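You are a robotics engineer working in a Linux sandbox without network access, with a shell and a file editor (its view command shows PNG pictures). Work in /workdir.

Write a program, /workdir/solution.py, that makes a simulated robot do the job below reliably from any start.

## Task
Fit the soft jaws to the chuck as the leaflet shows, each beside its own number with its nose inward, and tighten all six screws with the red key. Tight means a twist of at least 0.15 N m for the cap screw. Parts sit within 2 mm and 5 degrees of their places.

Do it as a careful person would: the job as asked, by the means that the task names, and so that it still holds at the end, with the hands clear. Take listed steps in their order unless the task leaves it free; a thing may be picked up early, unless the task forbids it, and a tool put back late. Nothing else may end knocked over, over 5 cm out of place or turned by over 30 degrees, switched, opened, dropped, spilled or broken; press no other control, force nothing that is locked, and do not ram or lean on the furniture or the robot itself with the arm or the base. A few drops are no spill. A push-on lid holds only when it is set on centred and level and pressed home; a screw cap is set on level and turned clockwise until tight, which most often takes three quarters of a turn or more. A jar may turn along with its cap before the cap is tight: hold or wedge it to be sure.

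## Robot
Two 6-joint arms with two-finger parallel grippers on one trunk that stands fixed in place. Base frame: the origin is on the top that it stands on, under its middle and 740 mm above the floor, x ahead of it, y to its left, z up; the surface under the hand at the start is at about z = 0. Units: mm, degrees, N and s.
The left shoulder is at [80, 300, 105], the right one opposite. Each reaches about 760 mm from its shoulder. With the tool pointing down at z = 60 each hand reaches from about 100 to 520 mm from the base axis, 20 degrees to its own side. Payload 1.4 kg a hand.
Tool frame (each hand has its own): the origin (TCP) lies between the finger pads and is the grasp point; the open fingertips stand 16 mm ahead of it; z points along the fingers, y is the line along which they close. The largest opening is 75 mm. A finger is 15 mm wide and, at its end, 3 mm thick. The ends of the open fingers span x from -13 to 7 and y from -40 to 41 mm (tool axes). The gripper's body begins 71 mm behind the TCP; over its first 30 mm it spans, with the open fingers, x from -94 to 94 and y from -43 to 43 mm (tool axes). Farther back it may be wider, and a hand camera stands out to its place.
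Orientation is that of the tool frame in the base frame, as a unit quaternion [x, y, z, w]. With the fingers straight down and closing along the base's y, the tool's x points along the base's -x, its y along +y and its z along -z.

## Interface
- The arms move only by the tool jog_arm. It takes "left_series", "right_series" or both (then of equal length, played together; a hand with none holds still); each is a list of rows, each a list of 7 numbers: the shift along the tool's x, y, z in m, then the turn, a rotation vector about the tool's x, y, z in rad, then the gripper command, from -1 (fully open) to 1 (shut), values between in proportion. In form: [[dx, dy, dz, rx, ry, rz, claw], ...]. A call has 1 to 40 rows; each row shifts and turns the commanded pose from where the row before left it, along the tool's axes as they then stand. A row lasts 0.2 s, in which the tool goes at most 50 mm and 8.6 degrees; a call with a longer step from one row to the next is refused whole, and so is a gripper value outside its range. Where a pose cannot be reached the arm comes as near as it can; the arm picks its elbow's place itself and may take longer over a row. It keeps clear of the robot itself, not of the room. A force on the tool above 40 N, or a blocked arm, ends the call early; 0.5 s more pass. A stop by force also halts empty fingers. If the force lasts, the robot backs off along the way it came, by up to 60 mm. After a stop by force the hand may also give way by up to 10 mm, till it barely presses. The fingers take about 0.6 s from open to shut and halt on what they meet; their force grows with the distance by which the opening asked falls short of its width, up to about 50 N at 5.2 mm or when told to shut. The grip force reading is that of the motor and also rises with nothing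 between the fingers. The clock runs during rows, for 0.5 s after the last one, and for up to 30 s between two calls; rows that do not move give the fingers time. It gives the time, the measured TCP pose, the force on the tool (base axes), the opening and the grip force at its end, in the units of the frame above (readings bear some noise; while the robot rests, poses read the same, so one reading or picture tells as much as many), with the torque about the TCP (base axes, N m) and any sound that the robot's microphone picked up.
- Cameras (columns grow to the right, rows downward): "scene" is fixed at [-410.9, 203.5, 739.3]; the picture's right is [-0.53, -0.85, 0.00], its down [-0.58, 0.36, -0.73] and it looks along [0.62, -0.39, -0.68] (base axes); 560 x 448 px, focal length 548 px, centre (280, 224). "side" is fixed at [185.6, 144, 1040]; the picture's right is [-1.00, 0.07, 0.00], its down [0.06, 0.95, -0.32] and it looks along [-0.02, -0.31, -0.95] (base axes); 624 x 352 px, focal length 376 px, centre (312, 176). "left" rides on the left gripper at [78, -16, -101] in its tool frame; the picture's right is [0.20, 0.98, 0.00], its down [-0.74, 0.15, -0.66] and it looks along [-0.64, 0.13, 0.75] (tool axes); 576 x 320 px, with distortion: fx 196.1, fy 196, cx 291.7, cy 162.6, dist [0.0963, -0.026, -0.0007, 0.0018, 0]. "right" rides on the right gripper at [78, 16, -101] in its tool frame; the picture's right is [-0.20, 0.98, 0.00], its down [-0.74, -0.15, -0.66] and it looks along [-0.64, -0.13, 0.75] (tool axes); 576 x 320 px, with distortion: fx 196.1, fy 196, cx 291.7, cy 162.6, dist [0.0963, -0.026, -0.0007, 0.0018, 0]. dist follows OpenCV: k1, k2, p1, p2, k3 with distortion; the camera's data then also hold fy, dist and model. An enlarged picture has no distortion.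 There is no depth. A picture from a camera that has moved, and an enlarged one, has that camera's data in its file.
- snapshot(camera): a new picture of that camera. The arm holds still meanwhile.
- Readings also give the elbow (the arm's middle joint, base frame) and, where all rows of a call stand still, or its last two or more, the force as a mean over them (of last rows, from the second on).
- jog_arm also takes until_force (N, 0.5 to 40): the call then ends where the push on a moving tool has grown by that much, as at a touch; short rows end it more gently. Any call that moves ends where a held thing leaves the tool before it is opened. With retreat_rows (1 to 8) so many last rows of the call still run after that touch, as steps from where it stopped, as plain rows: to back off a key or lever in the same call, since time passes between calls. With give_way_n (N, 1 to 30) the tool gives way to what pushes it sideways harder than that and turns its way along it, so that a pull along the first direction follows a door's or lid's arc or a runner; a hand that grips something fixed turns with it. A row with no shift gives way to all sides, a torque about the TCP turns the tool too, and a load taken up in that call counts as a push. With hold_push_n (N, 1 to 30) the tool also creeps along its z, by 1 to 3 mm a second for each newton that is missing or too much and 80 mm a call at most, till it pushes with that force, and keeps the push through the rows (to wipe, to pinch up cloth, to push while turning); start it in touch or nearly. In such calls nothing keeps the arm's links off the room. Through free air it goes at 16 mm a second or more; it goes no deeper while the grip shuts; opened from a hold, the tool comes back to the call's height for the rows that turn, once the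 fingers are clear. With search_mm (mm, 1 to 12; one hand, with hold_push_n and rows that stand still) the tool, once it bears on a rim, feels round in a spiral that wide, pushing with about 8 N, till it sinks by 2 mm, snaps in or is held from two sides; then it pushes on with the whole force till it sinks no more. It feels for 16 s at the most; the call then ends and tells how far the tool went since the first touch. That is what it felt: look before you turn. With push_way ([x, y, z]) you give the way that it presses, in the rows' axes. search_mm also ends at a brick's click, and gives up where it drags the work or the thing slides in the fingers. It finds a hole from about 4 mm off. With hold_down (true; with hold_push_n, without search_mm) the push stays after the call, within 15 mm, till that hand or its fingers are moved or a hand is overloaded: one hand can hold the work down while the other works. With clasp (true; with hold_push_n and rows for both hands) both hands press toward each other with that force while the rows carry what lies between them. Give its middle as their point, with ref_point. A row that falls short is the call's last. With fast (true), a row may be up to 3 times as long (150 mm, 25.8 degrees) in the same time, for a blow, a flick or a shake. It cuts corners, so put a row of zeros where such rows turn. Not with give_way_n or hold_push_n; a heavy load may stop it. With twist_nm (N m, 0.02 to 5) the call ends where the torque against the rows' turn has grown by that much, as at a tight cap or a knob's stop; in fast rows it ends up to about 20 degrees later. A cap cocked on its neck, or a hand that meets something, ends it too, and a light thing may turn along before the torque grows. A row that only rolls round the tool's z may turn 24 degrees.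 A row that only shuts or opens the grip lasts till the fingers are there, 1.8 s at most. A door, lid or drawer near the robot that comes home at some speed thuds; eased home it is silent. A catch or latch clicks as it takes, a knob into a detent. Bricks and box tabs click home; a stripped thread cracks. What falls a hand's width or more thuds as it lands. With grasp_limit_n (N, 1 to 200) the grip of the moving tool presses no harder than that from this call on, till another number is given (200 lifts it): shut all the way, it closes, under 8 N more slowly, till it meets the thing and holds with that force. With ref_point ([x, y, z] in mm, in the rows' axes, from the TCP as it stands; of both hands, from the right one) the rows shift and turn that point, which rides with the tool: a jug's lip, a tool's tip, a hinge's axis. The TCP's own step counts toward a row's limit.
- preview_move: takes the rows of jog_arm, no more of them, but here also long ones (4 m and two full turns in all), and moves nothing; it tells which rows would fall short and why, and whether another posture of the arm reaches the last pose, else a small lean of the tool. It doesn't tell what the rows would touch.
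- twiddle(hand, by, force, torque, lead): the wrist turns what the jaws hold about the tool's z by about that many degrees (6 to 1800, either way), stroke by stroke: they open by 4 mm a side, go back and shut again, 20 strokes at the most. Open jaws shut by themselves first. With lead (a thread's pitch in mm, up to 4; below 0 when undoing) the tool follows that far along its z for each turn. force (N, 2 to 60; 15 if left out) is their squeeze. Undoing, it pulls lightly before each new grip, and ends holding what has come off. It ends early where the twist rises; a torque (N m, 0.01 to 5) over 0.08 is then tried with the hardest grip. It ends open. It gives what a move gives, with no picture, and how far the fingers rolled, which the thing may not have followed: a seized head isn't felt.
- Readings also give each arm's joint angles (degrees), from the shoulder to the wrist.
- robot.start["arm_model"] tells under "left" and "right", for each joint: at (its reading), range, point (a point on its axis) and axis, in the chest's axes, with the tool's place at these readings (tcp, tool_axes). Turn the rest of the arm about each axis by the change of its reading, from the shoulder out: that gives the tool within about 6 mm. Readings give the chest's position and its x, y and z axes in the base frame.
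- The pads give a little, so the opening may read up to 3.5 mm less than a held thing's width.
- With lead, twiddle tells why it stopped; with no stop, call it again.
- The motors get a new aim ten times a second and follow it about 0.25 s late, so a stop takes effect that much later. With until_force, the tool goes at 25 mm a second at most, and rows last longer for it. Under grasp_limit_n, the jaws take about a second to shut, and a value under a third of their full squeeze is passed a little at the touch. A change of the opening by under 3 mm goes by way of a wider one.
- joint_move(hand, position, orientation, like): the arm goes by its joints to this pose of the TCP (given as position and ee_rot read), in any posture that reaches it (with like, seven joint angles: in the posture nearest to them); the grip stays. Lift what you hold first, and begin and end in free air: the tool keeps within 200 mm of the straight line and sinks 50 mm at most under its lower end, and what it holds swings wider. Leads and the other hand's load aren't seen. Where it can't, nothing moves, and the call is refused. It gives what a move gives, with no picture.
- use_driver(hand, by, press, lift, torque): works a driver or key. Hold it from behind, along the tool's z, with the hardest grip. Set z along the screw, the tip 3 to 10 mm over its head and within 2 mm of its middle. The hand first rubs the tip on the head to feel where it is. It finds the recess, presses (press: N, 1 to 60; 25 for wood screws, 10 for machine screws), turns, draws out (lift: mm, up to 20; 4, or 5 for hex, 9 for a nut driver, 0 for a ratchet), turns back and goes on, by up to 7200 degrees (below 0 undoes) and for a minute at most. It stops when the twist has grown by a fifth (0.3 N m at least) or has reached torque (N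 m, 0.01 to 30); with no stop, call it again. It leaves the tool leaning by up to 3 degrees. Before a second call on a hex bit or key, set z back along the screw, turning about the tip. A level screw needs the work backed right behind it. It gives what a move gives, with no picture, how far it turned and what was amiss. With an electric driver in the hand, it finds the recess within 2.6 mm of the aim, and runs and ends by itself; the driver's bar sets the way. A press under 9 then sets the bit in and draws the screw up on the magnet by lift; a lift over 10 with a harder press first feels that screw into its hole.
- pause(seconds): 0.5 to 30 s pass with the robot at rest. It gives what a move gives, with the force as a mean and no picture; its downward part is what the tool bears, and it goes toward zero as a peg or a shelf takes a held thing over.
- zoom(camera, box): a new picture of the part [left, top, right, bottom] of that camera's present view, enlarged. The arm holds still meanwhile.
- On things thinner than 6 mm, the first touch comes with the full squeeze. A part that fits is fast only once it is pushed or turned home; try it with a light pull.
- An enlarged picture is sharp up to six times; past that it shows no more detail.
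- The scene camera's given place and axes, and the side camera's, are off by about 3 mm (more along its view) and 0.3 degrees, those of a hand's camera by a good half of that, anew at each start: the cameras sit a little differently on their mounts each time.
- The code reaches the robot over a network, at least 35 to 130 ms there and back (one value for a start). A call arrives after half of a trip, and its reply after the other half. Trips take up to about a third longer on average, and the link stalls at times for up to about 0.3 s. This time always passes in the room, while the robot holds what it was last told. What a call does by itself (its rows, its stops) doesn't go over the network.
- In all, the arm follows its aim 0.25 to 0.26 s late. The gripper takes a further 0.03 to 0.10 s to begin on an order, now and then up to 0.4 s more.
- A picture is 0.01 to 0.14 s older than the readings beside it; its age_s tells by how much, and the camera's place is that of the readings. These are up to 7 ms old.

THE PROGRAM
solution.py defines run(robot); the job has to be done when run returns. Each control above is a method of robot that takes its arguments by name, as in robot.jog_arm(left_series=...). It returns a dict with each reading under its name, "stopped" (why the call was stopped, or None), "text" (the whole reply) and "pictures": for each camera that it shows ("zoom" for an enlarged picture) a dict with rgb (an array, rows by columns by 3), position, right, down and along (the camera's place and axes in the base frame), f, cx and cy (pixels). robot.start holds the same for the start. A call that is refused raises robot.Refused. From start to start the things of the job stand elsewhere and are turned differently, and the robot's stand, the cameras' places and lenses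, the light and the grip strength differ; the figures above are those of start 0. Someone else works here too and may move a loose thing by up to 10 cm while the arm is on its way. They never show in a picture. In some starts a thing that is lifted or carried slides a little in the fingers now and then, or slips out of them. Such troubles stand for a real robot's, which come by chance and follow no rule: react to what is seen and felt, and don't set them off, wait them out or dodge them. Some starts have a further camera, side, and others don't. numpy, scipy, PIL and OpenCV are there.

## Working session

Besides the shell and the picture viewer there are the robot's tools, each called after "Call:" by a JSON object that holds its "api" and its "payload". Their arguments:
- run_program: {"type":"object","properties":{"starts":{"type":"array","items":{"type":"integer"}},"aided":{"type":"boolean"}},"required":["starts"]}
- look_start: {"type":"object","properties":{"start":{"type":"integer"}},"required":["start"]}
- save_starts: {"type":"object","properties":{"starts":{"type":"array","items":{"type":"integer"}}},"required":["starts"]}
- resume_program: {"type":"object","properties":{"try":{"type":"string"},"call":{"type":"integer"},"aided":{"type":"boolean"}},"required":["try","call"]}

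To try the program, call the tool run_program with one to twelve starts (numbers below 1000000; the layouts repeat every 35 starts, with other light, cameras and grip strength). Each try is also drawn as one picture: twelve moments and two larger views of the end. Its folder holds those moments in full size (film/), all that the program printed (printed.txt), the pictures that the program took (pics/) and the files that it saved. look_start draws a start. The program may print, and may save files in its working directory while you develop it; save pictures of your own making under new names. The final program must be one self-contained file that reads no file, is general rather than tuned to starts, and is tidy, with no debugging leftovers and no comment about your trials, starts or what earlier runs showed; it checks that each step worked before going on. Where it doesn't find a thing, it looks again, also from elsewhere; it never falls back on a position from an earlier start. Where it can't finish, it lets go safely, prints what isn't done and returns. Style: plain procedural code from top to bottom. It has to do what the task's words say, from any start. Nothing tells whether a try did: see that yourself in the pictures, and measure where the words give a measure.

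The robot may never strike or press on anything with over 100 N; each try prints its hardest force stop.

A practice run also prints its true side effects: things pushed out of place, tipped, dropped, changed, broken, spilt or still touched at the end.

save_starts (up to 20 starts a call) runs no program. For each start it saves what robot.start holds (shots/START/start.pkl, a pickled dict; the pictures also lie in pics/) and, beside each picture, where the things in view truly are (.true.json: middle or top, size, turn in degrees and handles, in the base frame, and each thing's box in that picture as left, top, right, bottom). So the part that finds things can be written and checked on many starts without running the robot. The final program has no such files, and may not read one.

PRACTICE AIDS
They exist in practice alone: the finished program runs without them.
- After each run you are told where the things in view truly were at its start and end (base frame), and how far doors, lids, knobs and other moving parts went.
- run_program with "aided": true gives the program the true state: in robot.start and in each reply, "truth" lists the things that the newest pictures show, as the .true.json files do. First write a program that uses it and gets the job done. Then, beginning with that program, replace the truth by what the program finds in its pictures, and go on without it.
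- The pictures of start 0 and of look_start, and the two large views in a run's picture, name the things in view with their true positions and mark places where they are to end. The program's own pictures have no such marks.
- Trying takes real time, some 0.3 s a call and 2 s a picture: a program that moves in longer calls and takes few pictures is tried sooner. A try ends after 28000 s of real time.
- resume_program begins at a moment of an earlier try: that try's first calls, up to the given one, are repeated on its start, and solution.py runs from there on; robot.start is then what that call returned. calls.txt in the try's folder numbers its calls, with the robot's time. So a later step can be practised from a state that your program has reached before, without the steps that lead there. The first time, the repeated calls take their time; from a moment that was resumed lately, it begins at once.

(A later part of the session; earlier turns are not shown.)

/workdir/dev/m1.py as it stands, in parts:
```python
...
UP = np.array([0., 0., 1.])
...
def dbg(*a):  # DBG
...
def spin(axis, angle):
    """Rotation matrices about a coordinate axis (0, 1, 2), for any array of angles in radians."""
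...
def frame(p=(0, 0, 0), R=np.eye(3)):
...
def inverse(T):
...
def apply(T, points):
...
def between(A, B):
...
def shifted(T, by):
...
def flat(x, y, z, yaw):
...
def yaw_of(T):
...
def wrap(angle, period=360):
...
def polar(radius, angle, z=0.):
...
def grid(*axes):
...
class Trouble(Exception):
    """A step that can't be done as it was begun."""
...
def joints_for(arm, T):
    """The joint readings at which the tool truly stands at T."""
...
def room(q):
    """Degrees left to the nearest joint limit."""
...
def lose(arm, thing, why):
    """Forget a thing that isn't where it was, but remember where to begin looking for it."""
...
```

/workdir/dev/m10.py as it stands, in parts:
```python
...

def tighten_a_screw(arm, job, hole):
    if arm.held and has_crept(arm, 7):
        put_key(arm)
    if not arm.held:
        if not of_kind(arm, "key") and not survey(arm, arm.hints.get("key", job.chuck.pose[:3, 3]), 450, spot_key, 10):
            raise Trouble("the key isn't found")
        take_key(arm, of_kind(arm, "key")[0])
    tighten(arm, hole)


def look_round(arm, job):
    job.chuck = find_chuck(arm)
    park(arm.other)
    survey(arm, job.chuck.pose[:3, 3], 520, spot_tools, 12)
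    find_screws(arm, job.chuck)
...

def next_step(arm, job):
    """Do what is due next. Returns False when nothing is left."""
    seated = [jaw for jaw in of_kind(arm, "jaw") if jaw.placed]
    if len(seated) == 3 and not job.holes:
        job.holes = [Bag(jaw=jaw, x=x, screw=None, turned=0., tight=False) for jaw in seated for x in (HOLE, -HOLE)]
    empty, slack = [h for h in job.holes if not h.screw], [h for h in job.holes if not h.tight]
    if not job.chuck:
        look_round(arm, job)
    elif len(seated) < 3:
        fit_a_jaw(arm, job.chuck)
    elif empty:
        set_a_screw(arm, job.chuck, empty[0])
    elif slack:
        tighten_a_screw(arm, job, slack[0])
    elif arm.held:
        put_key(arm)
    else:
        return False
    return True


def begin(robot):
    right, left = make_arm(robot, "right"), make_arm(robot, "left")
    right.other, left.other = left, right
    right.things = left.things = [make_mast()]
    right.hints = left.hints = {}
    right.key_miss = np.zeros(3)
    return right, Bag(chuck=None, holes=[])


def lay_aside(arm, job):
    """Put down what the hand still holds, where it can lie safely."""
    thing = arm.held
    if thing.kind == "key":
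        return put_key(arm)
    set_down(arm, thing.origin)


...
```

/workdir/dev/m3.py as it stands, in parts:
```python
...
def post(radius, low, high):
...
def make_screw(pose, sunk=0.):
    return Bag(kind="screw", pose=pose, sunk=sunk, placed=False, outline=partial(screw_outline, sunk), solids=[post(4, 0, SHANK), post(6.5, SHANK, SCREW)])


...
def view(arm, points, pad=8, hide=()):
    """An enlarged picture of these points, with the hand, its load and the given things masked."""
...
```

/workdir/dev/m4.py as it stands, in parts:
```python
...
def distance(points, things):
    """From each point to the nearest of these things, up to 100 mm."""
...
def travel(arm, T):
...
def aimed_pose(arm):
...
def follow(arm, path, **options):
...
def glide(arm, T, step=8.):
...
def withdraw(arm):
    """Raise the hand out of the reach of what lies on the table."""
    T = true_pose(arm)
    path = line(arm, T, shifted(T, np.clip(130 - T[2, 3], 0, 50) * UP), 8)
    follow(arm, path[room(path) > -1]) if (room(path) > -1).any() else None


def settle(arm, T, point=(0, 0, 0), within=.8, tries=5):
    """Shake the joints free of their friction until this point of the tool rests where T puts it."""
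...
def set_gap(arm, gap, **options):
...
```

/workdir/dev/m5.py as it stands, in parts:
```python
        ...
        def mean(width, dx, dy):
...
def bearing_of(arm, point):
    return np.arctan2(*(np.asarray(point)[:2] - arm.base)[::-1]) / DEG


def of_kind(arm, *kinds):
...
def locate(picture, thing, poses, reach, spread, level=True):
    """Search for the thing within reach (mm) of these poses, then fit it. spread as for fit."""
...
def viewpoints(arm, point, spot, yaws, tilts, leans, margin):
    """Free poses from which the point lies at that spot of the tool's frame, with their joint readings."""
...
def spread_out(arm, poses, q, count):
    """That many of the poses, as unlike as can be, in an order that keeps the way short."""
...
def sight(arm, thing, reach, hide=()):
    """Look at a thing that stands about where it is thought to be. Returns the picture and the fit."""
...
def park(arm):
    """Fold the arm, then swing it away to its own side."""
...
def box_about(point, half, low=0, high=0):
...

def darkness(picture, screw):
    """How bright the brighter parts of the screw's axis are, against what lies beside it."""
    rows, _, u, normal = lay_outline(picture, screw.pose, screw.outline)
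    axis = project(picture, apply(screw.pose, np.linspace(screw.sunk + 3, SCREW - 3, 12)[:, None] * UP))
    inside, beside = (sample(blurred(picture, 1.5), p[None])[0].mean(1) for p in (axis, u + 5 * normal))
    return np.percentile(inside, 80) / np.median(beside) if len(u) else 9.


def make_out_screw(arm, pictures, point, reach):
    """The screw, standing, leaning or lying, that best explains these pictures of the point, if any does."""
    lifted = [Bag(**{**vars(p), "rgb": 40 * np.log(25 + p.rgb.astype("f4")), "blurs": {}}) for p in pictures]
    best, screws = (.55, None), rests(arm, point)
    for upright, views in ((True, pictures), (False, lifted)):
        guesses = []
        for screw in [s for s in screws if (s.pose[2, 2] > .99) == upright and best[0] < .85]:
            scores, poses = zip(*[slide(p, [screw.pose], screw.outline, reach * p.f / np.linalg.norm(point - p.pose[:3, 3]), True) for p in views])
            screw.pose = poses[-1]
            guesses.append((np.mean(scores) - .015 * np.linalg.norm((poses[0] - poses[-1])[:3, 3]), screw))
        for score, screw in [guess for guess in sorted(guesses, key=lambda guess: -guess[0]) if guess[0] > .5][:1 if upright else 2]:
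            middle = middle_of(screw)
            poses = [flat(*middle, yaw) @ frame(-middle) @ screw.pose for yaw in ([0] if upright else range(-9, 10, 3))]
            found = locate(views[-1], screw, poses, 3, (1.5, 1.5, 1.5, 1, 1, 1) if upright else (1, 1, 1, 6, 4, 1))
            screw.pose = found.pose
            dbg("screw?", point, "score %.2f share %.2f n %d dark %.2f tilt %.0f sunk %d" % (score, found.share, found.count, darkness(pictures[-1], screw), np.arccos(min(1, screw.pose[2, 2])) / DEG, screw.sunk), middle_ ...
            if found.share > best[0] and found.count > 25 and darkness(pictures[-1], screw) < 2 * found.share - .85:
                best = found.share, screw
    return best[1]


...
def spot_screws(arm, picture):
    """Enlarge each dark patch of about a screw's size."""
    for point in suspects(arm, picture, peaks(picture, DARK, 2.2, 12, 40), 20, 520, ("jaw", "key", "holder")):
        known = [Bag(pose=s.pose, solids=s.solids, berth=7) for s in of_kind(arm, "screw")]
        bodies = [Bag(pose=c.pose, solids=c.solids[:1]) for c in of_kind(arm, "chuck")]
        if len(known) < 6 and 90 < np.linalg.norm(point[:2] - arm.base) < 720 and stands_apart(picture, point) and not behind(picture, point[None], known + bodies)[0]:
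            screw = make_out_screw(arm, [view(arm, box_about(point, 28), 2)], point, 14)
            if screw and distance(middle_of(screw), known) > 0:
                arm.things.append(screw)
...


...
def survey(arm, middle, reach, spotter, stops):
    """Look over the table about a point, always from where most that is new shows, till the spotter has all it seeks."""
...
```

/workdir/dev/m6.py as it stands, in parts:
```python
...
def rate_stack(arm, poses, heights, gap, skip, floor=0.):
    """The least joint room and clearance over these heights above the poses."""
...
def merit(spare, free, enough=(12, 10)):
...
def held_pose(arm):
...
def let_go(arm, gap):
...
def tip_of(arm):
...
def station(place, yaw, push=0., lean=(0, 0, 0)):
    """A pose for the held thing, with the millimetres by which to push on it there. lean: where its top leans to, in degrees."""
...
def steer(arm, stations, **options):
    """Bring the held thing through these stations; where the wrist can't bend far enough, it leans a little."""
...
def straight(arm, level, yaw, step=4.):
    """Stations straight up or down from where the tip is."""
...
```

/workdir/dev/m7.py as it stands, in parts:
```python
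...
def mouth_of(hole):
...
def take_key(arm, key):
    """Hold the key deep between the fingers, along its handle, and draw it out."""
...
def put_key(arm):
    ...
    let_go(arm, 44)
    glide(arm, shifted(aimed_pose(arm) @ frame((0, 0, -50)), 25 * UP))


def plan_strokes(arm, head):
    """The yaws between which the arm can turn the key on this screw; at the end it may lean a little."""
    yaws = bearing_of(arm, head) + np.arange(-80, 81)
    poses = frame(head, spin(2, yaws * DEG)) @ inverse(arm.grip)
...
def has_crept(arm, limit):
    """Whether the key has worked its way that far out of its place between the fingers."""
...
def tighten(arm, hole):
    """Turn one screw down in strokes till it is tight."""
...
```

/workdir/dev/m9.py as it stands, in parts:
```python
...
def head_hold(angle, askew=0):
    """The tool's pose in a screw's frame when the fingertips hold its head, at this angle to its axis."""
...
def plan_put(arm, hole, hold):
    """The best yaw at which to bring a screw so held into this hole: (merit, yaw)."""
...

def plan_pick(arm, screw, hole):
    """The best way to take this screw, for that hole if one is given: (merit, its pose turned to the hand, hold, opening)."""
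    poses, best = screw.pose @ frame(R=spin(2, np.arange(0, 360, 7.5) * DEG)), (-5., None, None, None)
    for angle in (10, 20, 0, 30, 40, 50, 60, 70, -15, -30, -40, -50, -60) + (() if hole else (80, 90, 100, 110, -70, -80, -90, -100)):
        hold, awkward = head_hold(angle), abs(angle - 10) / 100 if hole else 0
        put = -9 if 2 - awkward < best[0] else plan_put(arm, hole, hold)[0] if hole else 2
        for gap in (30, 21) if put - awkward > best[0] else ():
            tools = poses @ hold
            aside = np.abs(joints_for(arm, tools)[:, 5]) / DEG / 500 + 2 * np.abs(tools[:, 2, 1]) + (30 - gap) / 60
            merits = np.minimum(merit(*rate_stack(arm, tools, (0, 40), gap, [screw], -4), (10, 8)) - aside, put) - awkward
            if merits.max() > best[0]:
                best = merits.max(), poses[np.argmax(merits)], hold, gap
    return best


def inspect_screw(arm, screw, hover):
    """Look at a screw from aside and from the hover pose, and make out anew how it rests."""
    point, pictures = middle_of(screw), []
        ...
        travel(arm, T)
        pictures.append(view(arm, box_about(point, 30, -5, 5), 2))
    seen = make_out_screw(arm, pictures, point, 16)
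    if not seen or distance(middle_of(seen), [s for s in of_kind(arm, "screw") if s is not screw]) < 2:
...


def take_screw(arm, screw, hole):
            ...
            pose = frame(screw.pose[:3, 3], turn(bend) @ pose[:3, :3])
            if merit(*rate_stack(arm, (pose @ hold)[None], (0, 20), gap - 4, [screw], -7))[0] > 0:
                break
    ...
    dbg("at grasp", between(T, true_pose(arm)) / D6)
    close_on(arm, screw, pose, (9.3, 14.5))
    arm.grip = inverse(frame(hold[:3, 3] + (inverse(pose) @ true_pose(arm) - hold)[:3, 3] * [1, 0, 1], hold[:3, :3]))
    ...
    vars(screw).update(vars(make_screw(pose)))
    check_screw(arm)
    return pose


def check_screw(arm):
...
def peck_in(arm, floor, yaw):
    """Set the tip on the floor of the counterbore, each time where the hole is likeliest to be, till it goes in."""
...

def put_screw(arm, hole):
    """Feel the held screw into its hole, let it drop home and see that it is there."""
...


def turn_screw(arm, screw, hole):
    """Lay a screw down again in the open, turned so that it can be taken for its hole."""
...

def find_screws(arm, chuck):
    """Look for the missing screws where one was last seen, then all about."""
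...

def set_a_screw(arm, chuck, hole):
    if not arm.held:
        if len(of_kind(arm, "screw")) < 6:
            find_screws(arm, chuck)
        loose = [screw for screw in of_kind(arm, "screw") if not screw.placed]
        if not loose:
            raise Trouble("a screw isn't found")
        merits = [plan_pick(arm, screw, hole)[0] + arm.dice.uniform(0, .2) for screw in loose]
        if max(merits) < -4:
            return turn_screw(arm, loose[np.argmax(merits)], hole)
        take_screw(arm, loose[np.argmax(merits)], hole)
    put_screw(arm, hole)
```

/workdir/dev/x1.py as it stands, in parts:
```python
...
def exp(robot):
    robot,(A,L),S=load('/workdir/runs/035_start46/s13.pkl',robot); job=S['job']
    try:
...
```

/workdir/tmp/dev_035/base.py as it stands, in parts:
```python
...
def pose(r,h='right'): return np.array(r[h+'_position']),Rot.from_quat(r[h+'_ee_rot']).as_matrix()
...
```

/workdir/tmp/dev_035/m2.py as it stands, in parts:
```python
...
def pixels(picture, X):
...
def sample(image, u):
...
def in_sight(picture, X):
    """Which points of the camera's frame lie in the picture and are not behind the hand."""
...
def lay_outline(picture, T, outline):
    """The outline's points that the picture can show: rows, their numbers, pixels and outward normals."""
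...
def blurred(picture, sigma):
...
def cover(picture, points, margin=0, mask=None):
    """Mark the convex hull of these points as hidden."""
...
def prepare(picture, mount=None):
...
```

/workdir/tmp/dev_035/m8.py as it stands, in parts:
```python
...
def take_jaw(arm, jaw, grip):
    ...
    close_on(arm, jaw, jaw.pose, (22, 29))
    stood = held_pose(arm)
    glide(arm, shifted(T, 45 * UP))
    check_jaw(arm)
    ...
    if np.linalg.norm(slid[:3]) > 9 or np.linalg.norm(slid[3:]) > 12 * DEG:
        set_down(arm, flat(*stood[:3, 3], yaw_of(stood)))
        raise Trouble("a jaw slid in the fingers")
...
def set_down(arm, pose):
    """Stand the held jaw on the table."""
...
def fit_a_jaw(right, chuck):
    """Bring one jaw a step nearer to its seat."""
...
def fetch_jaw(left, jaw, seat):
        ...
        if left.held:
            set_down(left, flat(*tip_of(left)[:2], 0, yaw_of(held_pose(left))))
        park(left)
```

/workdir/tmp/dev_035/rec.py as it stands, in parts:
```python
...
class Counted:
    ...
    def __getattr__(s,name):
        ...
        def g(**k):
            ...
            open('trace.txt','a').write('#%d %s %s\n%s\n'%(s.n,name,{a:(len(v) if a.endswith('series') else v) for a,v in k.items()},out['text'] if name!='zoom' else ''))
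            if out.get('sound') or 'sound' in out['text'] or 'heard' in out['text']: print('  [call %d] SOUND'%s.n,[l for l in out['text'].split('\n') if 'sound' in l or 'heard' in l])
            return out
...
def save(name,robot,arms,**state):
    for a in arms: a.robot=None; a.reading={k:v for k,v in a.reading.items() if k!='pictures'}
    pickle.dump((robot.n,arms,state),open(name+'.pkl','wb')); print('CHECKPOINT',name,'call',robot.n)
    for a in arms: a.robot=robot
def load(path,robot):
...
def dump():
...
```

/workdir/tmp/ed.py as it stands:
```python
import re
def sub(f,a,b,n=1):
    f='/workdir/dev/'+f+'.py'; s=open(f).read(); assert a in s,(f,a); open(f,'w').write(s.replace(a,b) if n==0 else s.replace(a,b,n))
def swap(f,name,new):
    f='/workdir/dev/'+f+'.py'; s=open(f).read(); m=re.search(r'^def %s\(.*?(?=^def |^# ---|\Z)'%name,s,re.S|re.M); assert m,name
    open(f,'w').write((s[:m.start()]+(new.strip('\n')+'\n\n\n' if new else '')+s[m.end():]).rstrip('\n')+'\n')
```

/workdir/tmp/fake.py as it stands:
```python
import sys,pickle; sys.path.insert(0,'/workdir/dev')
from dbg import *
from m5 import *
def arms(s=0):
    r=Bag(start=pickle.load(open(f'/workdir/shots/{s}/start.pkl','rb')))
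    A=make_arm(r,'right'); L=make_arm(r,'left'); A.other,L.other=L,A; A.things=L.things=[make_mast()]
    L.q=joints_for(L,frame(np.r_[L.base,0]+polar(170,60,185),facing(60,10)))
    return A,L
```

```bash
cd /workdir; python - <<'E'
import sys; sys.path.insert(0,'tmp')
from ed import *
swap('m9','plan_pick','''
def plan_pick(arm, screw, hole):
    """The best way to take this screw, for that hole if one is given: (merit, its pose turned to the hand, hold, opening)."""
    poses, best = screw.pose @ frame(R=spin(2, np.arange(0, 360, 7.5) * DEG)), (-5., None, None, None)
    for_hole = grid((10, 20, 0, 30, 40, 50, 60, 70, -15, -30, -40, -50, -60), (0,))
    anyhow = grid((90, 100, 75, 115, 60, 45, 130, 25, 5, -90, -105, -75, -120, -55, -30), (0, 20, -20, 38, -38))
    for angle, askew in zip(*(for_hole if hole else anyhow)):
        hold, awkward = head_hold(angle, askew), abs(angle - 10) / 100 if hole else abs(askew) / 70
        put = -9 if 2 - awkward < best[0] else plan_put(arm, hole, hold)[0] if hole else 2
        for gap in (30, 22) if put - awkward > best[0] else ():
            tools = poses @ hold
            aside = np.abs(joints_for(arm, tools)[:, 5]) / DEG / 500 + 2 * np.abs(tools[:, 2, 1]) + (30 - gap) / 60
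            merits = np.minimum(merit(*rate_stack(arm, tools, (0, 40), gap, [screw], -8), (10, 8)) - aside, put) - awkward
            if merits.max() > best[0]:
                best = merits.max(), poses[np.argmax(merits)], hold, gap
    return best
''')
sub('m9','[screw], -7))[0] > 0:','[screw], -10))[0] > 0:')
sub('m9','(9.3, 14.5))','(9.3, 14.5 if hole else 16.5))')
sub('m9','''    check_screw(arm)
    return pose
''','''    check_screw(arm)
''')
swap('m9','turn_screw','''
def lay_screw(arm):
    """Put the held screw down in the open: standing if it is held from above, else lying with its head toward the robot."""
    spots = np.r_[arm.base, 0] + polar(*grid(range(260, 441, 45), range(-25, 46, 7)))
    spots = spots[np.argsort(np.linalg.norm(spots - tip_of(arm), axis=1) / 12 - distance(spots, [t for t in arm.things if t is not arm.held]))][:10]
    way = inverse(arm.grip)[:3, 2]
    turned, lying = spin(2, -np.arctan2(way[1], way[0])), way[2] > -.6
    rest = frame(6 * UP, spin(1, 86 * DEG) @ turned) @ frame(-17.5 * UP) if lying else frame(R=turned)
    k, yaw = grid(range(len(spots)), range(-180, 180, 15))
    tools = frame(spots[k.astype(int)], spin(2, (bearing_of(arm, spots.T)[k.astype(int)] + yaw) * DEG)) @ rest @ inverse(arm.grip)
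    merits = merit(*rate_stack(arm, tools, (0, 40), 24, [], -8)) + lying * np.minimum(np.abs(yaw), 165) / 50 - k / 12
    dbg("lay screw", merits.max(), yaw[np.argmax(merits)], tools[np.argmax(merits)][:3, 3])
    if merits.max() < -4:
        raise Trouble("there is no place to put a screw down")
    T = tools[np.argmax(merits)]
    travel(arm, shifted(T, 40 * UP))
    glide(arm, shifted(T, 10 * UP))
    glide(arm, T, 2.5)
    let_go(arm, 24)
    glide(arm, shifted(T, 40 * UP))
''')
sub('m5','return np.arctan2(*(np.asarray(point)[:2] - arm.base)[::-1]) / DEG','return np.arctan2(point[1] - arm.base[1], point[0] - arm.base[0]) / DEG')
swap('m9','put_screw','''
def hole_is_empty(arm, hole):
    """Whether a picture from here shows the hole without a screw's head; None if it doesn't tell."""
    picture, on_jaw = sight(arm, hole.jaw, 7, of_kind(arm, "screw"))
    head = make_screw(on_jaw.pose @ frame((hole.x, 0, 31.3 + PROUD - SCREW)), SCREW - PROUD)
    found = locate(prepare(picture, arm.mount), head, [head.pose], 1, (.5, .5, 2, 1, 1, 1), False)
    dbg("   in hole", round(on_jaw.share, 2), on_jaw.count, between(hole.jaw.pose, on_jaw.pose) / D6, round(found.share, 2), found.count, (inverse(on_jaw.pose) @ found.pose)[:3, 3], darkness(picture, head))
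    if on_jaw.share > .7 and on_jaw.count > 35:
        return bool(found.share < .5 or darkness(picture, head) > .55)


def check_hole(arm, hole):
    """See that the screw is in its hole; where that is in doubt, look from elsewhere."""
    verdicts = [hole_is_empty(arm, hole)]
    if verdicts[0] is not False:
        poses, q = viewpoints(arm, mouth_of(hole), (25, 0, 55), range(-90, 91, 15), (0, 10, 20, 30, 40), (-12, 0, 12), 10)
        for T in spread_out(arm, poses, q, 3) if len(q) else ():
            if False not in verdicts:
                travel(arm, T)
                verdicts.append(hole_is_empty(arm, hole))
    if False not in verdicts and True in verdicts:
        screw, hole.screw = hole.screw, None
        lose(arm, screw, "isn't in its hole")


def put_screw(arm, hole):
    """Feel the held screw into its hole, let it drop home and see that it is there."""
    screw, jaw = arm.held, hole.jaw
    worth, yaw = plan_put(arm, hole, inverse(arm.grip))
    travel(arm, flat(*mouth_of(hole) + 18 * UP, yaw) @ inverse(arm.grip))
    check_screw(arm)
    screw.pose = held_pose(arm)
    found = sight(arm, jaw, 6, of_kind(arm, "screw"))[1]
    dbg("jaw", round(worth, 2), round(found.share, 2), found.count, between(jaw.pose, found.pose) / D6, "yaw", round(wrap(yaw - yaw_of(jaw.pose))))
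    mouth = apply(found.pose, (hole.x, 0, 30)) if found.share > .6 and found.count > 40 else mouth_of(hole)
    steer(arm, [station(mouth + z * UP, yaw) for z in (13, 8, 4)])
    settle(arm, flat(*mouth + 4 * UP, yaw) @ inverse(arm.grip), arm.grip[:3, 3])
    if not peck_in(arm, mouth - COUNTERBORE * UP, yaw):
        steer(arm, straight(arm, mouth[2] + 18, yaw))
        raise Trouble("a screw doesn't find its hole")
    steer(arm, straight(arm, mouth[2] - 19, yaw))
    dbg("   release", spin(2, -yaw * DEG) @ (tip_of(arm) - mouth))
    let_go(arm, 21)
    vars(screw).update(vars(make_screw(frame(mouth_of(hole) + (PROUD - SCREW) * UP), SCREW - PROUD)))
    screw.placed, hole.screw = True, screw
    glide(arm, shifted(aimed_pose(arm), 20 * UP))
    set_gap(arm, 44)
    check_hole(arm, hole)
''')
swap('m9','set_a_screw','''
def set_a_screw(arm, chuck, hole):
    """Bring one screw a step nearer to this hole."""
    if not arm.held:
        if len(of_kind(arm, "screw")) < 6:
            find_screws(arm, chuck)
        loose = [screw for screw in of_kind(arm, "screw") if not screw.placed]
        if not loose:
            raise Trouble("a screw isn't found")
        for purpose in (hole, None):
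            merits = [plan_pick(arm, screw, purpose)[0] + arm.dice.uniform(0, .2) for screw in loose]
            if max(merits) > -4:
                break
        take_screw(arm, loose[np.argmax(merits)], purpose)
        if not purpose:
            return lay_screw(arm)
    check_screw(arm) if arm.held.tries else None
    arm.held.tries += 1
    if arm.held.tries > 3 or plan_put(arm, hole, inverse(arm.grip))[0] < -5:
        return lay_screw(arm)
    put_screw(arm, hole)
''')
sub('m9','    check_screw(arm) if arm.held.tries else None\n','')
sub('m3','''    return Bag(kind="screw", pose=pose, sunk=sunk, placed=False, outline=partial(screw_outline, sunk), solids=[post(4, 0, SHANK), post(6.5, SHANK, SCREW)])''',
'''    return Bag(kind="screw", pose=pose, sunk=sunk, placed=False, tries=0, berth=-4 * (pose[2, 2] < .5),
               outline=partial(screw_outline, sunk), solids=[post(4, 0, SHANK), post(6.5, SHANK, SCREW)])''')
E
sed -n 158,262p runs/035_start46/printed.txt | cut -c1-125 | grep -v "lookout" | head -70
```

```text
pick 0.86 [ 241.03 -196.42    7.22] [  5.36 -20.54 142.01  56.91 -12.24 104.23] angle -15 30
screw? [ 241.25 -196.4    24.72] score 0.72 share 0.60 n 24 dark 2.65 tilt 1 sunk 0 [ 244.1  -196.22   24.72]
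screw? [ 241.25 -196.4    24.72] score 0.63 share 0.37 n 22 dark 1.02 tilt 85 sunk 0 [ 247.67 -216.37   11.15]
screw? [ 241.25 -196.4    24.72] score 0.61 share 0.39 n 24 dark 0.97 tilt 85 sunk 0 [ 245.97 -216.72   11.3 ]
TROUBLE the screw isn't where it was seen
== step 10 at 570 s cpu 18 CHECKPOINT s10 call 326
screw? [ 250.69 -223.16   20.  ] score 0.55 share 0.22 n 11 dark 0.88 tilt 0 sunk 0 [ 248.96 -221.54   17.35]
screw? [ 250.69 -223.16   20.  ] score 0.53 share 0.29 n 18 dark 1.29 tilt 87 sunk 0 [ 253.72 -209.39    4.  ]
screw? [ 250.69 -223.16   20.  ] score 0.50 share 0.22 n 13 dark 0.89 tilt 83 sunk 0 [ 247.94 -223.89    5.72]
screw? [ 240.61 -206.64   20.  ] score 0.64 share 0.44 n 21 dark 1.00 tilt 1 sunk 0 [ 242.05 -195.99   24.1 ]
screw? [ 240.61 -206.64   20.  ] score 0.50 share 0.31 n 19 dark 1.12 tilt 83 sunk 0 [ 250.33 -206.62   11.71]
screw? [ 366.9  -101.62   20.  ] score 0.67 share 0.33 n 15 dark 1.11 tilt 1 sunk 0 [ 371.51 -100.99   17.53]
screw? [ 364.46 -103.76   20.  ] score 0.52 share 0.26 n 13 dark 0.97 tilt 1 sunk 0 [ 358.11 -101.14   17.48]
screw? [ 244.19 -203.37   20.  ] score 0.59 share 0.55 n 24 dark 1.07 tilt 0 sunk 0 [ 243.59 -195.53   24.22]
screw? [ 244.19 -203.37   20.  ] score 0.57 share 0.28 n 19 dark 0.97 tilt 85 sunk 0 [ 235.66 -202.72   11.35]
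screw? [ 244.19 -203.37   20.  ] score 0.56 share 0.28 n 17 dark 0.93 tilt 79 sunk 0 [ 247.62 -215.43   12.65]
screw? [ 248.06 -225.2    20.  ] score 0.64 share 0.29 n 14 dark 1.17 tilt 1 sunk 0 [ 252.3  -230.26   17.42]
screw? [ 248.06 -225.2    20.  ] score 0.65 share 0.35 n 21 dark 0.92 tilt 80 sunk 0 [ 248.24 -218.01    6.38]
screw? [ 248.06 -225.2    20.  ] score 0.63 share 0.30 n 18 dark 0.94 tilt 81 sunk 0 [ 247.62 -215.36   12.34]
screw? [ 247.6 -217.8   20. ] score 0.62 share 0.20 n 11 dark 1.00 tilt 1 sunk 0 [ 248.36 -219.9    23.77]
screw? [364.5  -97.75  20.  ] score 0.52 share 0.19 n 10 dark 1.45 tilt 0 sunk 0 [370.86 -99.58  23.77]
screw? [ 128.8  -103.23   20.  ] score 0.51 share 0.17 n 8 dark 0.46 tilt 1 sunk 0 [ 124.34 -104.83   17.3 ]
screw? [ 241.84 -223.56   20.  ] score 0.58 share 0.32 n 20 dark 1.10 tilt 82 sunk 0 [ 254.89 -217.17    6.33]
screw? [ 256.46 -200.76   20.  ] score 0.76 share 0.63 n 34 dark 0.50 tilt 1 sunk 0 [ 242.12 -194.27   24.03]
screw? [ 256.46 -200.76   20.  ] score 0.67 share 0.38 n 23 dark 0.77 tilt 82 sunk 0 [ 247.36 -198.36   11.87]
screw? [ 256.46 -200.76   20.  ] score 0.53 share 0.31 n 18 dark 0.63 tilt 88 sunk 0 [ 250.88 -199.49   10.2 ]
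screw? [ 365.3  -180.45   20.  ] score 0.54 share 0.29 n 16 dark 1.02 tilt 1 sunk 0 [ 351.88 -180.62   17.72]
screw? [ 365.3  -180.45   20.  ] score 0.51 share 0.25 n 16 dark 1.25 tilt 84 sunk 0 [ 346.74 -162.89    5.29]
screw? [ 249.24 -221.22   20.  ] score 0.65 share 0.27 n 14 dark 0.52 tilt 1 sunk 0 [ 248.13 -217.84   23.56]
screw? [366.11 -99.91  20.  ] score 0.55 share 0.21 n 11 dark 1.42 tilt 0 sunk 0 [ 375.14 -101.57   17.82]
screw? [ 245.54 -210.62   20.  ] score 0.66 share 0.27 n 14 dark 0.66 tilt 0 sunk 0 [ 248.84 -218.2    23.73]
screw? [237.67  20.67  20.  ] score 0.51 share 0.26 n 14 dark 0.86 tilt 0 sunk 0 [223.93  21.47  23.32]
screw? [ 119.34 -102.62   20.  ] score 0.61 share 0.39 n 14 dark 1.03 tilt 0 sunk 0 [116.76 -99.21  17.58]
screw? [ 744.75 -135.87   20.  ] score 0.68 share 0.41 n 24 dark 0.13 tilt 84 sunk 0 [ 767.15 -132.26    4.97]
screw? [ 744.75 -135.87   20.  ] score 0.66 share 0.33 n 18 dark 0.10 tilt 83 sunk 0 [ 767.21 -131.98    6.45]
screw? [ 361.23 -107.52   20.  ] score 0.52 share 0.17 n 9 dark 0.92 tilt 0 sunk 0 [ 367.14 -104.31   17.7 ]
screw? [ 239.98 -194.04   20.  ] score 0.80 share 0.87 n 33 dark 0.71 tilt 1 sunk 0 [ 243.9  -196.8    24.73]
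pick 0.96 [ 243.74 -196.83    7.23] [  4.65 -16.42 139.3   57.5  -12.51  95.74] angle -15 30
screw? [ 243.9  -196.8    24.73] score 0.66 share 0.29 n 11 dark 0.39 tilt 1 sunk 0 [ 248.16 -200.55   23.59]
screw? [ 243.9  -196.8    24.73] score 0.62 share 0.35 n 21 dark 1.06 tilt 84 sunk 0 [ 248.07 -215.14   11.51]
screw? [ 243.9  -196.8    24.73] score 0.61 share 0.37 n 23 dark 0.98 tilt 85 sunk 0 [ 245.77 -215.78   11.05]
TROUBLE the screw isn't where it was seen
== step 11 at 638 s cpu 31 CHECKPOINT s11 call 395
screw? [ 238.8  -205.18   20.  ] score 0.62 share 0.37 n 23 dark 1.27 tilt 85 sunk 0 [ 250.57 -200.56   10.99]
screw? [ 238.8  -205.18   20.  ] score 0.59 share 0.32 n 19 dark 0.97 tilt 83 sunk 0 [ 244.51 -217.55   11.87]
screw? [ 251.28 -224.23   20.  ] score 0.64 share 0.25 n 12 dark 0.60 tilt 0 sunk 0 [ 252.21 -224.36   23.62]
screw? [ 251.28 -224.23   20.  ] score 0.74 share 0.33 n 20 dark 0.99 tilt 86 sunk 0 [ 243.51 -220.56    4.97]
screw? [ 251.28 -224.23   20.  ] score 0.73 share 0.32 n 19 dark 0.99 tilt 83 sunk 0 [ 244.63 -217.59   11.52]
screw? [ 367.46 -103.39   20.  ] score 0.63 share 0.36 n 16 dark 1.04 tilt 1 sunk 0 [ 369.89 -103.91   23.69]
screw? [ 246.87 -205.67   20.  ] score 0.50 share 0.26 n 13 dark 1.05 tilt 0 sunk 0 [ 246.91 -208.4    23.73]
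screw? [ 246.87 -205.67   20.  ] score 0.64 share 0.28 n 17 dark 1.01 tilt 83 sunk 0 [ 248.47 -222.81   11.6 ]
screw? [ 363.88 -101.18   20.  ] score 0.55 share 0.19 n 10 dark 0.81 tilt 0 sunk 0 [365.94 -99.47  17.64]
screw? [ 247.79 -224.28   20.  ] score 0.60 share 0.27 n 16 dark 1.02 tilt 84 sunk 0 [ 248.79 -222.67   11.45]
screw? [ 247.79 -224.28   20.  ] score 0.60 share 0.32 n 19 dark 1.03 tilt 85 sunk 0 [ 250.31 -225.47    5.18]
screw? [ 240.5  -221.86   20.  ] score 0.51 share 0.29 n 20 dark 1.03 tilt 81 sunk 0 [ 251.62 -214.24   12.  ]
screw? [ 258.86 -200.     20.  ] score 0.72 share 0.67 n 36 dark 0.56 tilt 1 sunk 0 [ 241.5  -193.26   24.34]
screw? [ 258.86 -200.     20.  ] score 0.62 share 0.47 n 27 dark 0.64 tilt 82 sunk 0 [ 249.47 -196.73   12.06]
screw? [ 258.86 -200.     20.  ] score 0.56 share 0.43 n 25 dark 0.64 tilt 84 sunk 0 [ 250.24 -197.08   11.33]
screw? [241.91  20.57  20.  ] score 0.60 share 0.35 n 16 dark 0.24 tilt 0 sunk 0 [244.31  20.71  17.72]
screw? [362.68 -97.36  20.  ] score 0.59 share 0.30 n 18 dark 1.10 tilt 85 sunk 0 [362.41 -86.15  10.92]
screw? [362.68 -97.36  20.  ] score 0.58 share 0.32 n 19 dark 1.01 tilt 84 sunk 0 [366.69 -87.88   5.29]
screw? [ 122.01 -101.46   20.  ] score 0.53 share 0.33 n 14 dark 0.39 tilt 0 sunk 0 [ 124.51 -101.24   23.55]
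screw? [240.59  13.33  20.  ] score 0.53 share 0.52 n 12 dark 1.27 tilt 82 sunk 0 [233.87  24.25   5.9 ]
screw? [240.59  13.33  20.  ] score 0.53 share 0.55 n 12 dark 1.31 tilt 82 sunk 0 [233.63  23.37   5.93]
screw? [ 243.92 -226.28   20.  ] score 0.53 share 0.33 n 20 dark 1.09 tilt 85 sunk 0 [ 249.41 -215.2    11.39]
screw? [ 243.92 -226.28   20.  ] score 0.52 share 0.38 n 23 dark 1.12 tilt 81 sunk 0 [ 251.86 -216.32    6.01]
screw? [ 252.47 -201.42   20.  ] score 0.83 share 0.62 n 31 dark 0.32 tilt 1 sunk 0 [ 242.46 -196.41   23.93]
screw? [ 252.47 -201.42   20.  ] score 0.61 share 0.32 n 19 dark 0.87 tilt 84 sunk 0 [ 267.05 -202.45   11.48]
screw? [ 252.47 -201.42   20.  ] score 0.57 share 0.33 n 20 dark 0.80 tilt 86 sunk 0 [ 242.37 -198.98   10.85]
pick 0.88 [ 242.25 -196.4     6.43] [  4.65 -16.53 139.63  57.42 -12.67  95.74] angle -15 30
```

```bash
cd /workdir/tmp; python lg.py 035_start46 "t=='screw' and (c in (326,391,392,395) or 436<c<448 or 500<c<503) and s>.27" 4
```

```text
18
```

View /workdir/tmp/a.jpg

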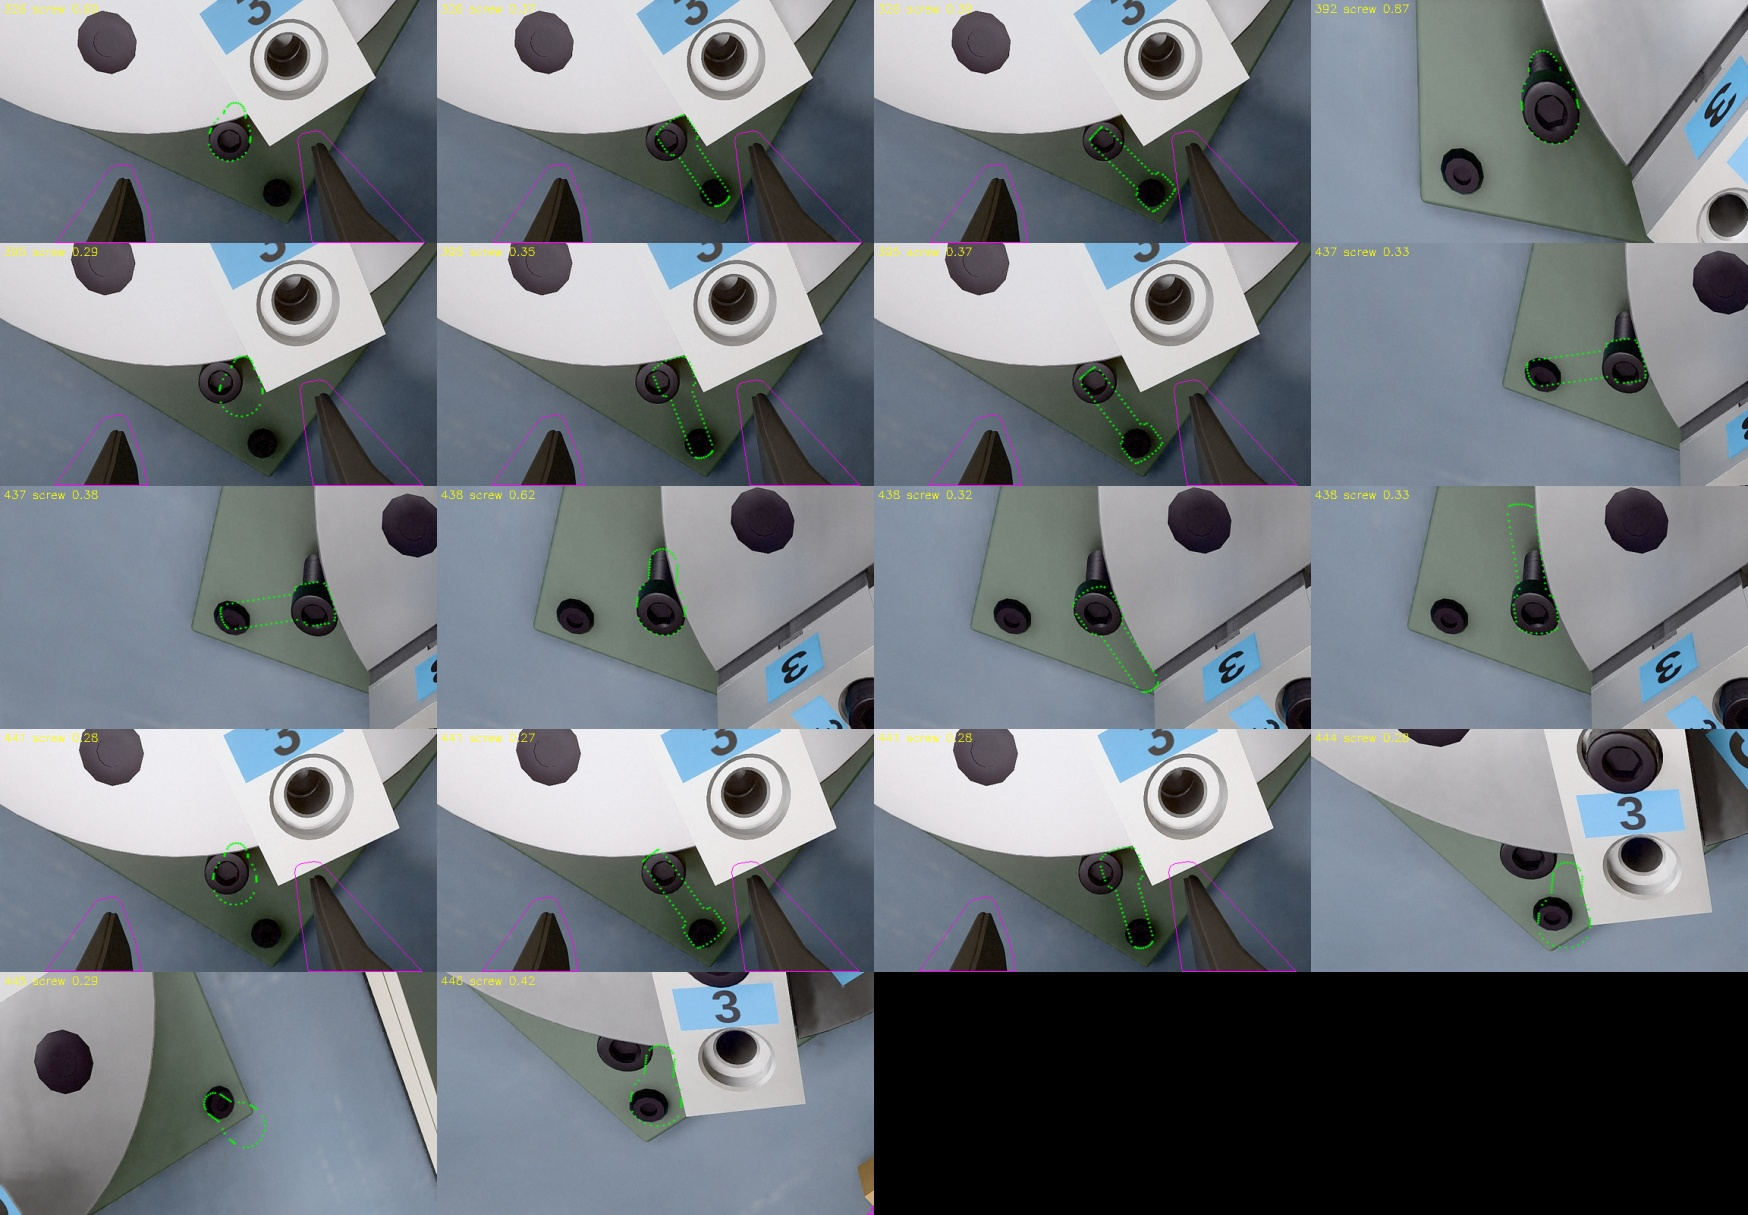

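```bash
cd /workdir; python - <<'E'
import sys; sys.path.insert(0,'tmp')
from ed import *
sub('m5','def darkness(','''def screw_view(arm, point, half):
    """An enlarged picture of a screw's place, with the chuck and its jaws masked where they stand in front."""
    picture = view(arm, box_about(point, half, -5, 5), 2, [jaw for jaw in of_kind(arm, "jaw") if jaw.placed and point[2] < CHUCK_TOP])
    if point[2] < CHUCK_TOP:
        cover(picture, apply(of_kind(arm, "chuck")[0].pose, polar(83.5, np.arange(0, 360, 10))))
    return picture


def darkness(''')
swap('m5','darkness','''
def darkness(picture, screw):
    """How bright the brighter parts of the screw's axis are, against what lies beside it."""
    rows, _, u, normal = lay_outline(picture, screw.pose, screw.outline)
    axis = apply(inverse(picture.pose) @ screw.pose, np.linspace(screw.sunk + 3, SCREW - 3, 12)[:, None] * UP)
    axis = pixels(picture, axis[in_sight(picture, axis)])
    if len(u) == 0 or len(axis) == 0:
        return 9.
    inside, beside = (sample(blurred(picture, 1.5), p[None])[0].mean(1) for p in (axis, u + 5 * normal))
    return np.percentile(inside, 80) / np.median(beside)
''')
sub('m5','[view(arm, box_about(point, 28), 2)]','[screw_view(arm, point, 27)]')
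sub('m5','found.count > 25 and darkness','found.count > 32 - 8 * len(pictures) and darkness')
sub('m9','view(arm, box_about(point, 30, -5, 5), 2)','screw_view(arm, point, 30)')
sub('m9','seen = make_out_screw(arm, pictures, point, 16)','seen = make_out_screw(arm, pictures, point, 16) or make_out_screw(arm, pictures[:1], point, 16)')
sub('m7','''    glide(arm, shifted(aimed_pose(arm) @ frame((0, 0, -50)), 25 * UP))
''','''    glide(arm, shifted(aimed_pose(arm) @ frame((0, 0, -50)), 25 * UP))
    found = sight(arm, key, 12)[1]
    dbg("key home", found.share, found.count)
    if found.share < .55:
        lose(arm, key, "doesn't stand in its holder")
''')
swap('m10','tighten_a_screw','''
def tighten_a_screw(arm, job, hole):
    """If this screw has given trouble twice, see first that it is there."""
    hole.tries += 1
    if arm.held and (hole.tries % 3 == 0 or has_crept(arm, 7)):
        put_key(arm)
    if hole.tries % 3 == 0:
        check_hole(arm, hole)
    if not arm.held:
        if not of_kind(arm, "key") and not survey(arm, arm.hints.get("key", job.chuck.pose[:3, 3]), 450, spot_key, 10):
            raise Trouble("the key isn't found")
        take_key(arm, of_kind(arm, "key")[0])
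    tighten(arm, hole)
''')
swap('m10','next_step','''
def next_step(arm, job):
    """Do what is due next. Returns False when nothing is left."""
    seated = [jaw for jaw in of_kind(arm, "jaw") if jaw.placed]
    if len(seated) == 3 and not job.holes:
        job.holes = [Bag(jaw=jaw, x=x, screw=None, turned=0., tight=False, tries=0) for jaw in seated for x in (HOLE, -HOLE)]
    empty, slack = [h for h in job.holes if not h.screw], [h for h in job.holes if not h.tight]
    if not job.chuck:
        look_round(arm, job)
    elif len(seated) < 3:
        fit_a_jaw(arm, job.chuck)
    elif empty:
        set_a_screw(arm, job.chuck, empty[job.failures // 4 % len(empty)])
    elif slack:
        tighten_a_screw(arm, job, min(slack, key=lambda hole: hole.tries))
    elif arm.held:
        put_key(arm)
    else:
        return False
    return True


def attempt(arm, job):
    """Take the next step; after a mishap, bring the hand up. Returns False when there is no going on."""
    try:
        going, job.failures = next_step(arm, job), 0
    except (Trouble, arm.robot.Refused) as trouble:
        print("Trying again:", trouble)
        dbg("TROUBLE", trouble)
        job.failures += 1
        going = job.failures < 12
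        if not arm.held:
            withdraw(arm)
    return going
''')
sub('m10','holes=[])','holes=[], failures=0)')
swap('m10','lay_aside','''
def finish(arm, job):
    """Put down what the hand still holds, and take the arm away."""
    for _ in range(3):
        try:
            if arm.held:
                {"key": put_key, "screw": lay_screw, "jaw": lambda _: set_down(arm, arm.held.stood)}[arm.held.kind](arm)
            return park(arm) if job.chuck else None
        except (Trouble, arm.robot.Refused) as trouble:
            print("Trying again:", trouble)
''')
swap('m10','run','''
def report(arm, job):
    jaws = sum(jaw.placed for jaw in of_kind(arm, "jaw"))
    screws, tight = sum(bool(hole.screw) for hole in job.holes), sum(hole.tight for hole in job.holes)
    if tight == 6 and of_kind(arm, "key") and not arm.held:
        print("Done: three jaws are fitted, six screws are tight and the key is back in its holder.")
    elif tight == 6:
        print("Not done: the key isn't back in its holder.")
    else:
        print("Not done: %d jaws aren't fitted, %d screws aren't in and %d aren't tight." % (3 - jaws, 6 - screws, 6 - tight))


def run(robot):
    arm, job = begin(robot)
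    for _ in range(90):
        if not attempt(arm, job):
            break
    finish(arm, job)
    report(arm, job)
''')
sub('m8','''    stood = held_pose(arm)
''','''    jaw.stood = flat(*tip_of(arm), yaw_of(jaw.pose))
''')
sub('m8','set_down(arm, flat(*stood[:3, 3], yaw_of(stood)))','set_down(arm, jaw.stood)')
sub('m8','set_down(left, flat(*tip_of(left)[:2], 0, yaw_of(held_pose(left))))','set_down(left, jaw.stood)')
sub('m4','''    follow(arm, path[room(path) > -1]) if (room(path) > -1).any() else None
''','''    if room(path[0]) > -1:
        follow(arm, path[room(path) > -1])
''')
E
cat > dev/drive.py <<'E'
import sys,pickle,time,traceback,os
from m10 import *
from rec import *
def drive(robot,resume=None,steps=90,until=None,prep=None,most_bad=99):
    t0=time.time(); c0=time.process_time()
    if resume: robot,(A,L),S=load('/workdir/runs/'+resume+'.pkl',robot); job=S['job']; n0=int(resume.split('/s')[-1])+1
    else: robot=Counted(robot); A,job=begin(robot); n0=0
    if prep: prep(A,job)
    bad=0
    try:
        for n in range(n0,n0+steps):
            going=attempt(A,job); bad+=job.failures>0
            save('s%d'%n,robot,[A,A.other],job=job); dump()
            dbg('== step %d call %d at %.0f s cpu %.0f sim %.0f'%(n,robot.n,time.time()-t0,time.process_time()-c0,A.reading['time']))
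            if not going: finish(A,job); break
            if bad>most_bad or until and until(A,job): break
        report(A,job)
    except Exception: traceback.print_exc(file=sys.stdout)
    finally: dump()
    return A,job
E
python - <<'E'
s=open('/workdir/dev/rec.py').read()
s=s.replace("; print('CHECKPOINT',name,'call',robot.n)","").replace("print('  [call %d] SOUND'","m1.dbg('  [call %d] SOUND'")
open('/workdir/dev/rec.py','w').write(s)
E
cat > solution.py <<'E'
import sys; sys.path.insert(0,'/workdir/dev')
from drive import *
def run(robot): drive(robot,most_bad=8,until=lambda A,job: job.holes and all(h.screw for h in job.holes))
E
python -c "
import sys; sys.path.insert(0,'dev')
import drive"; python -m pyflakes dev/m10.py 2>/dev/null | head -3; grep -n "glide(.*=" dev/m*.py
```

```text
dev/m4.py:193:def glide(arm, T, step=8.):
```

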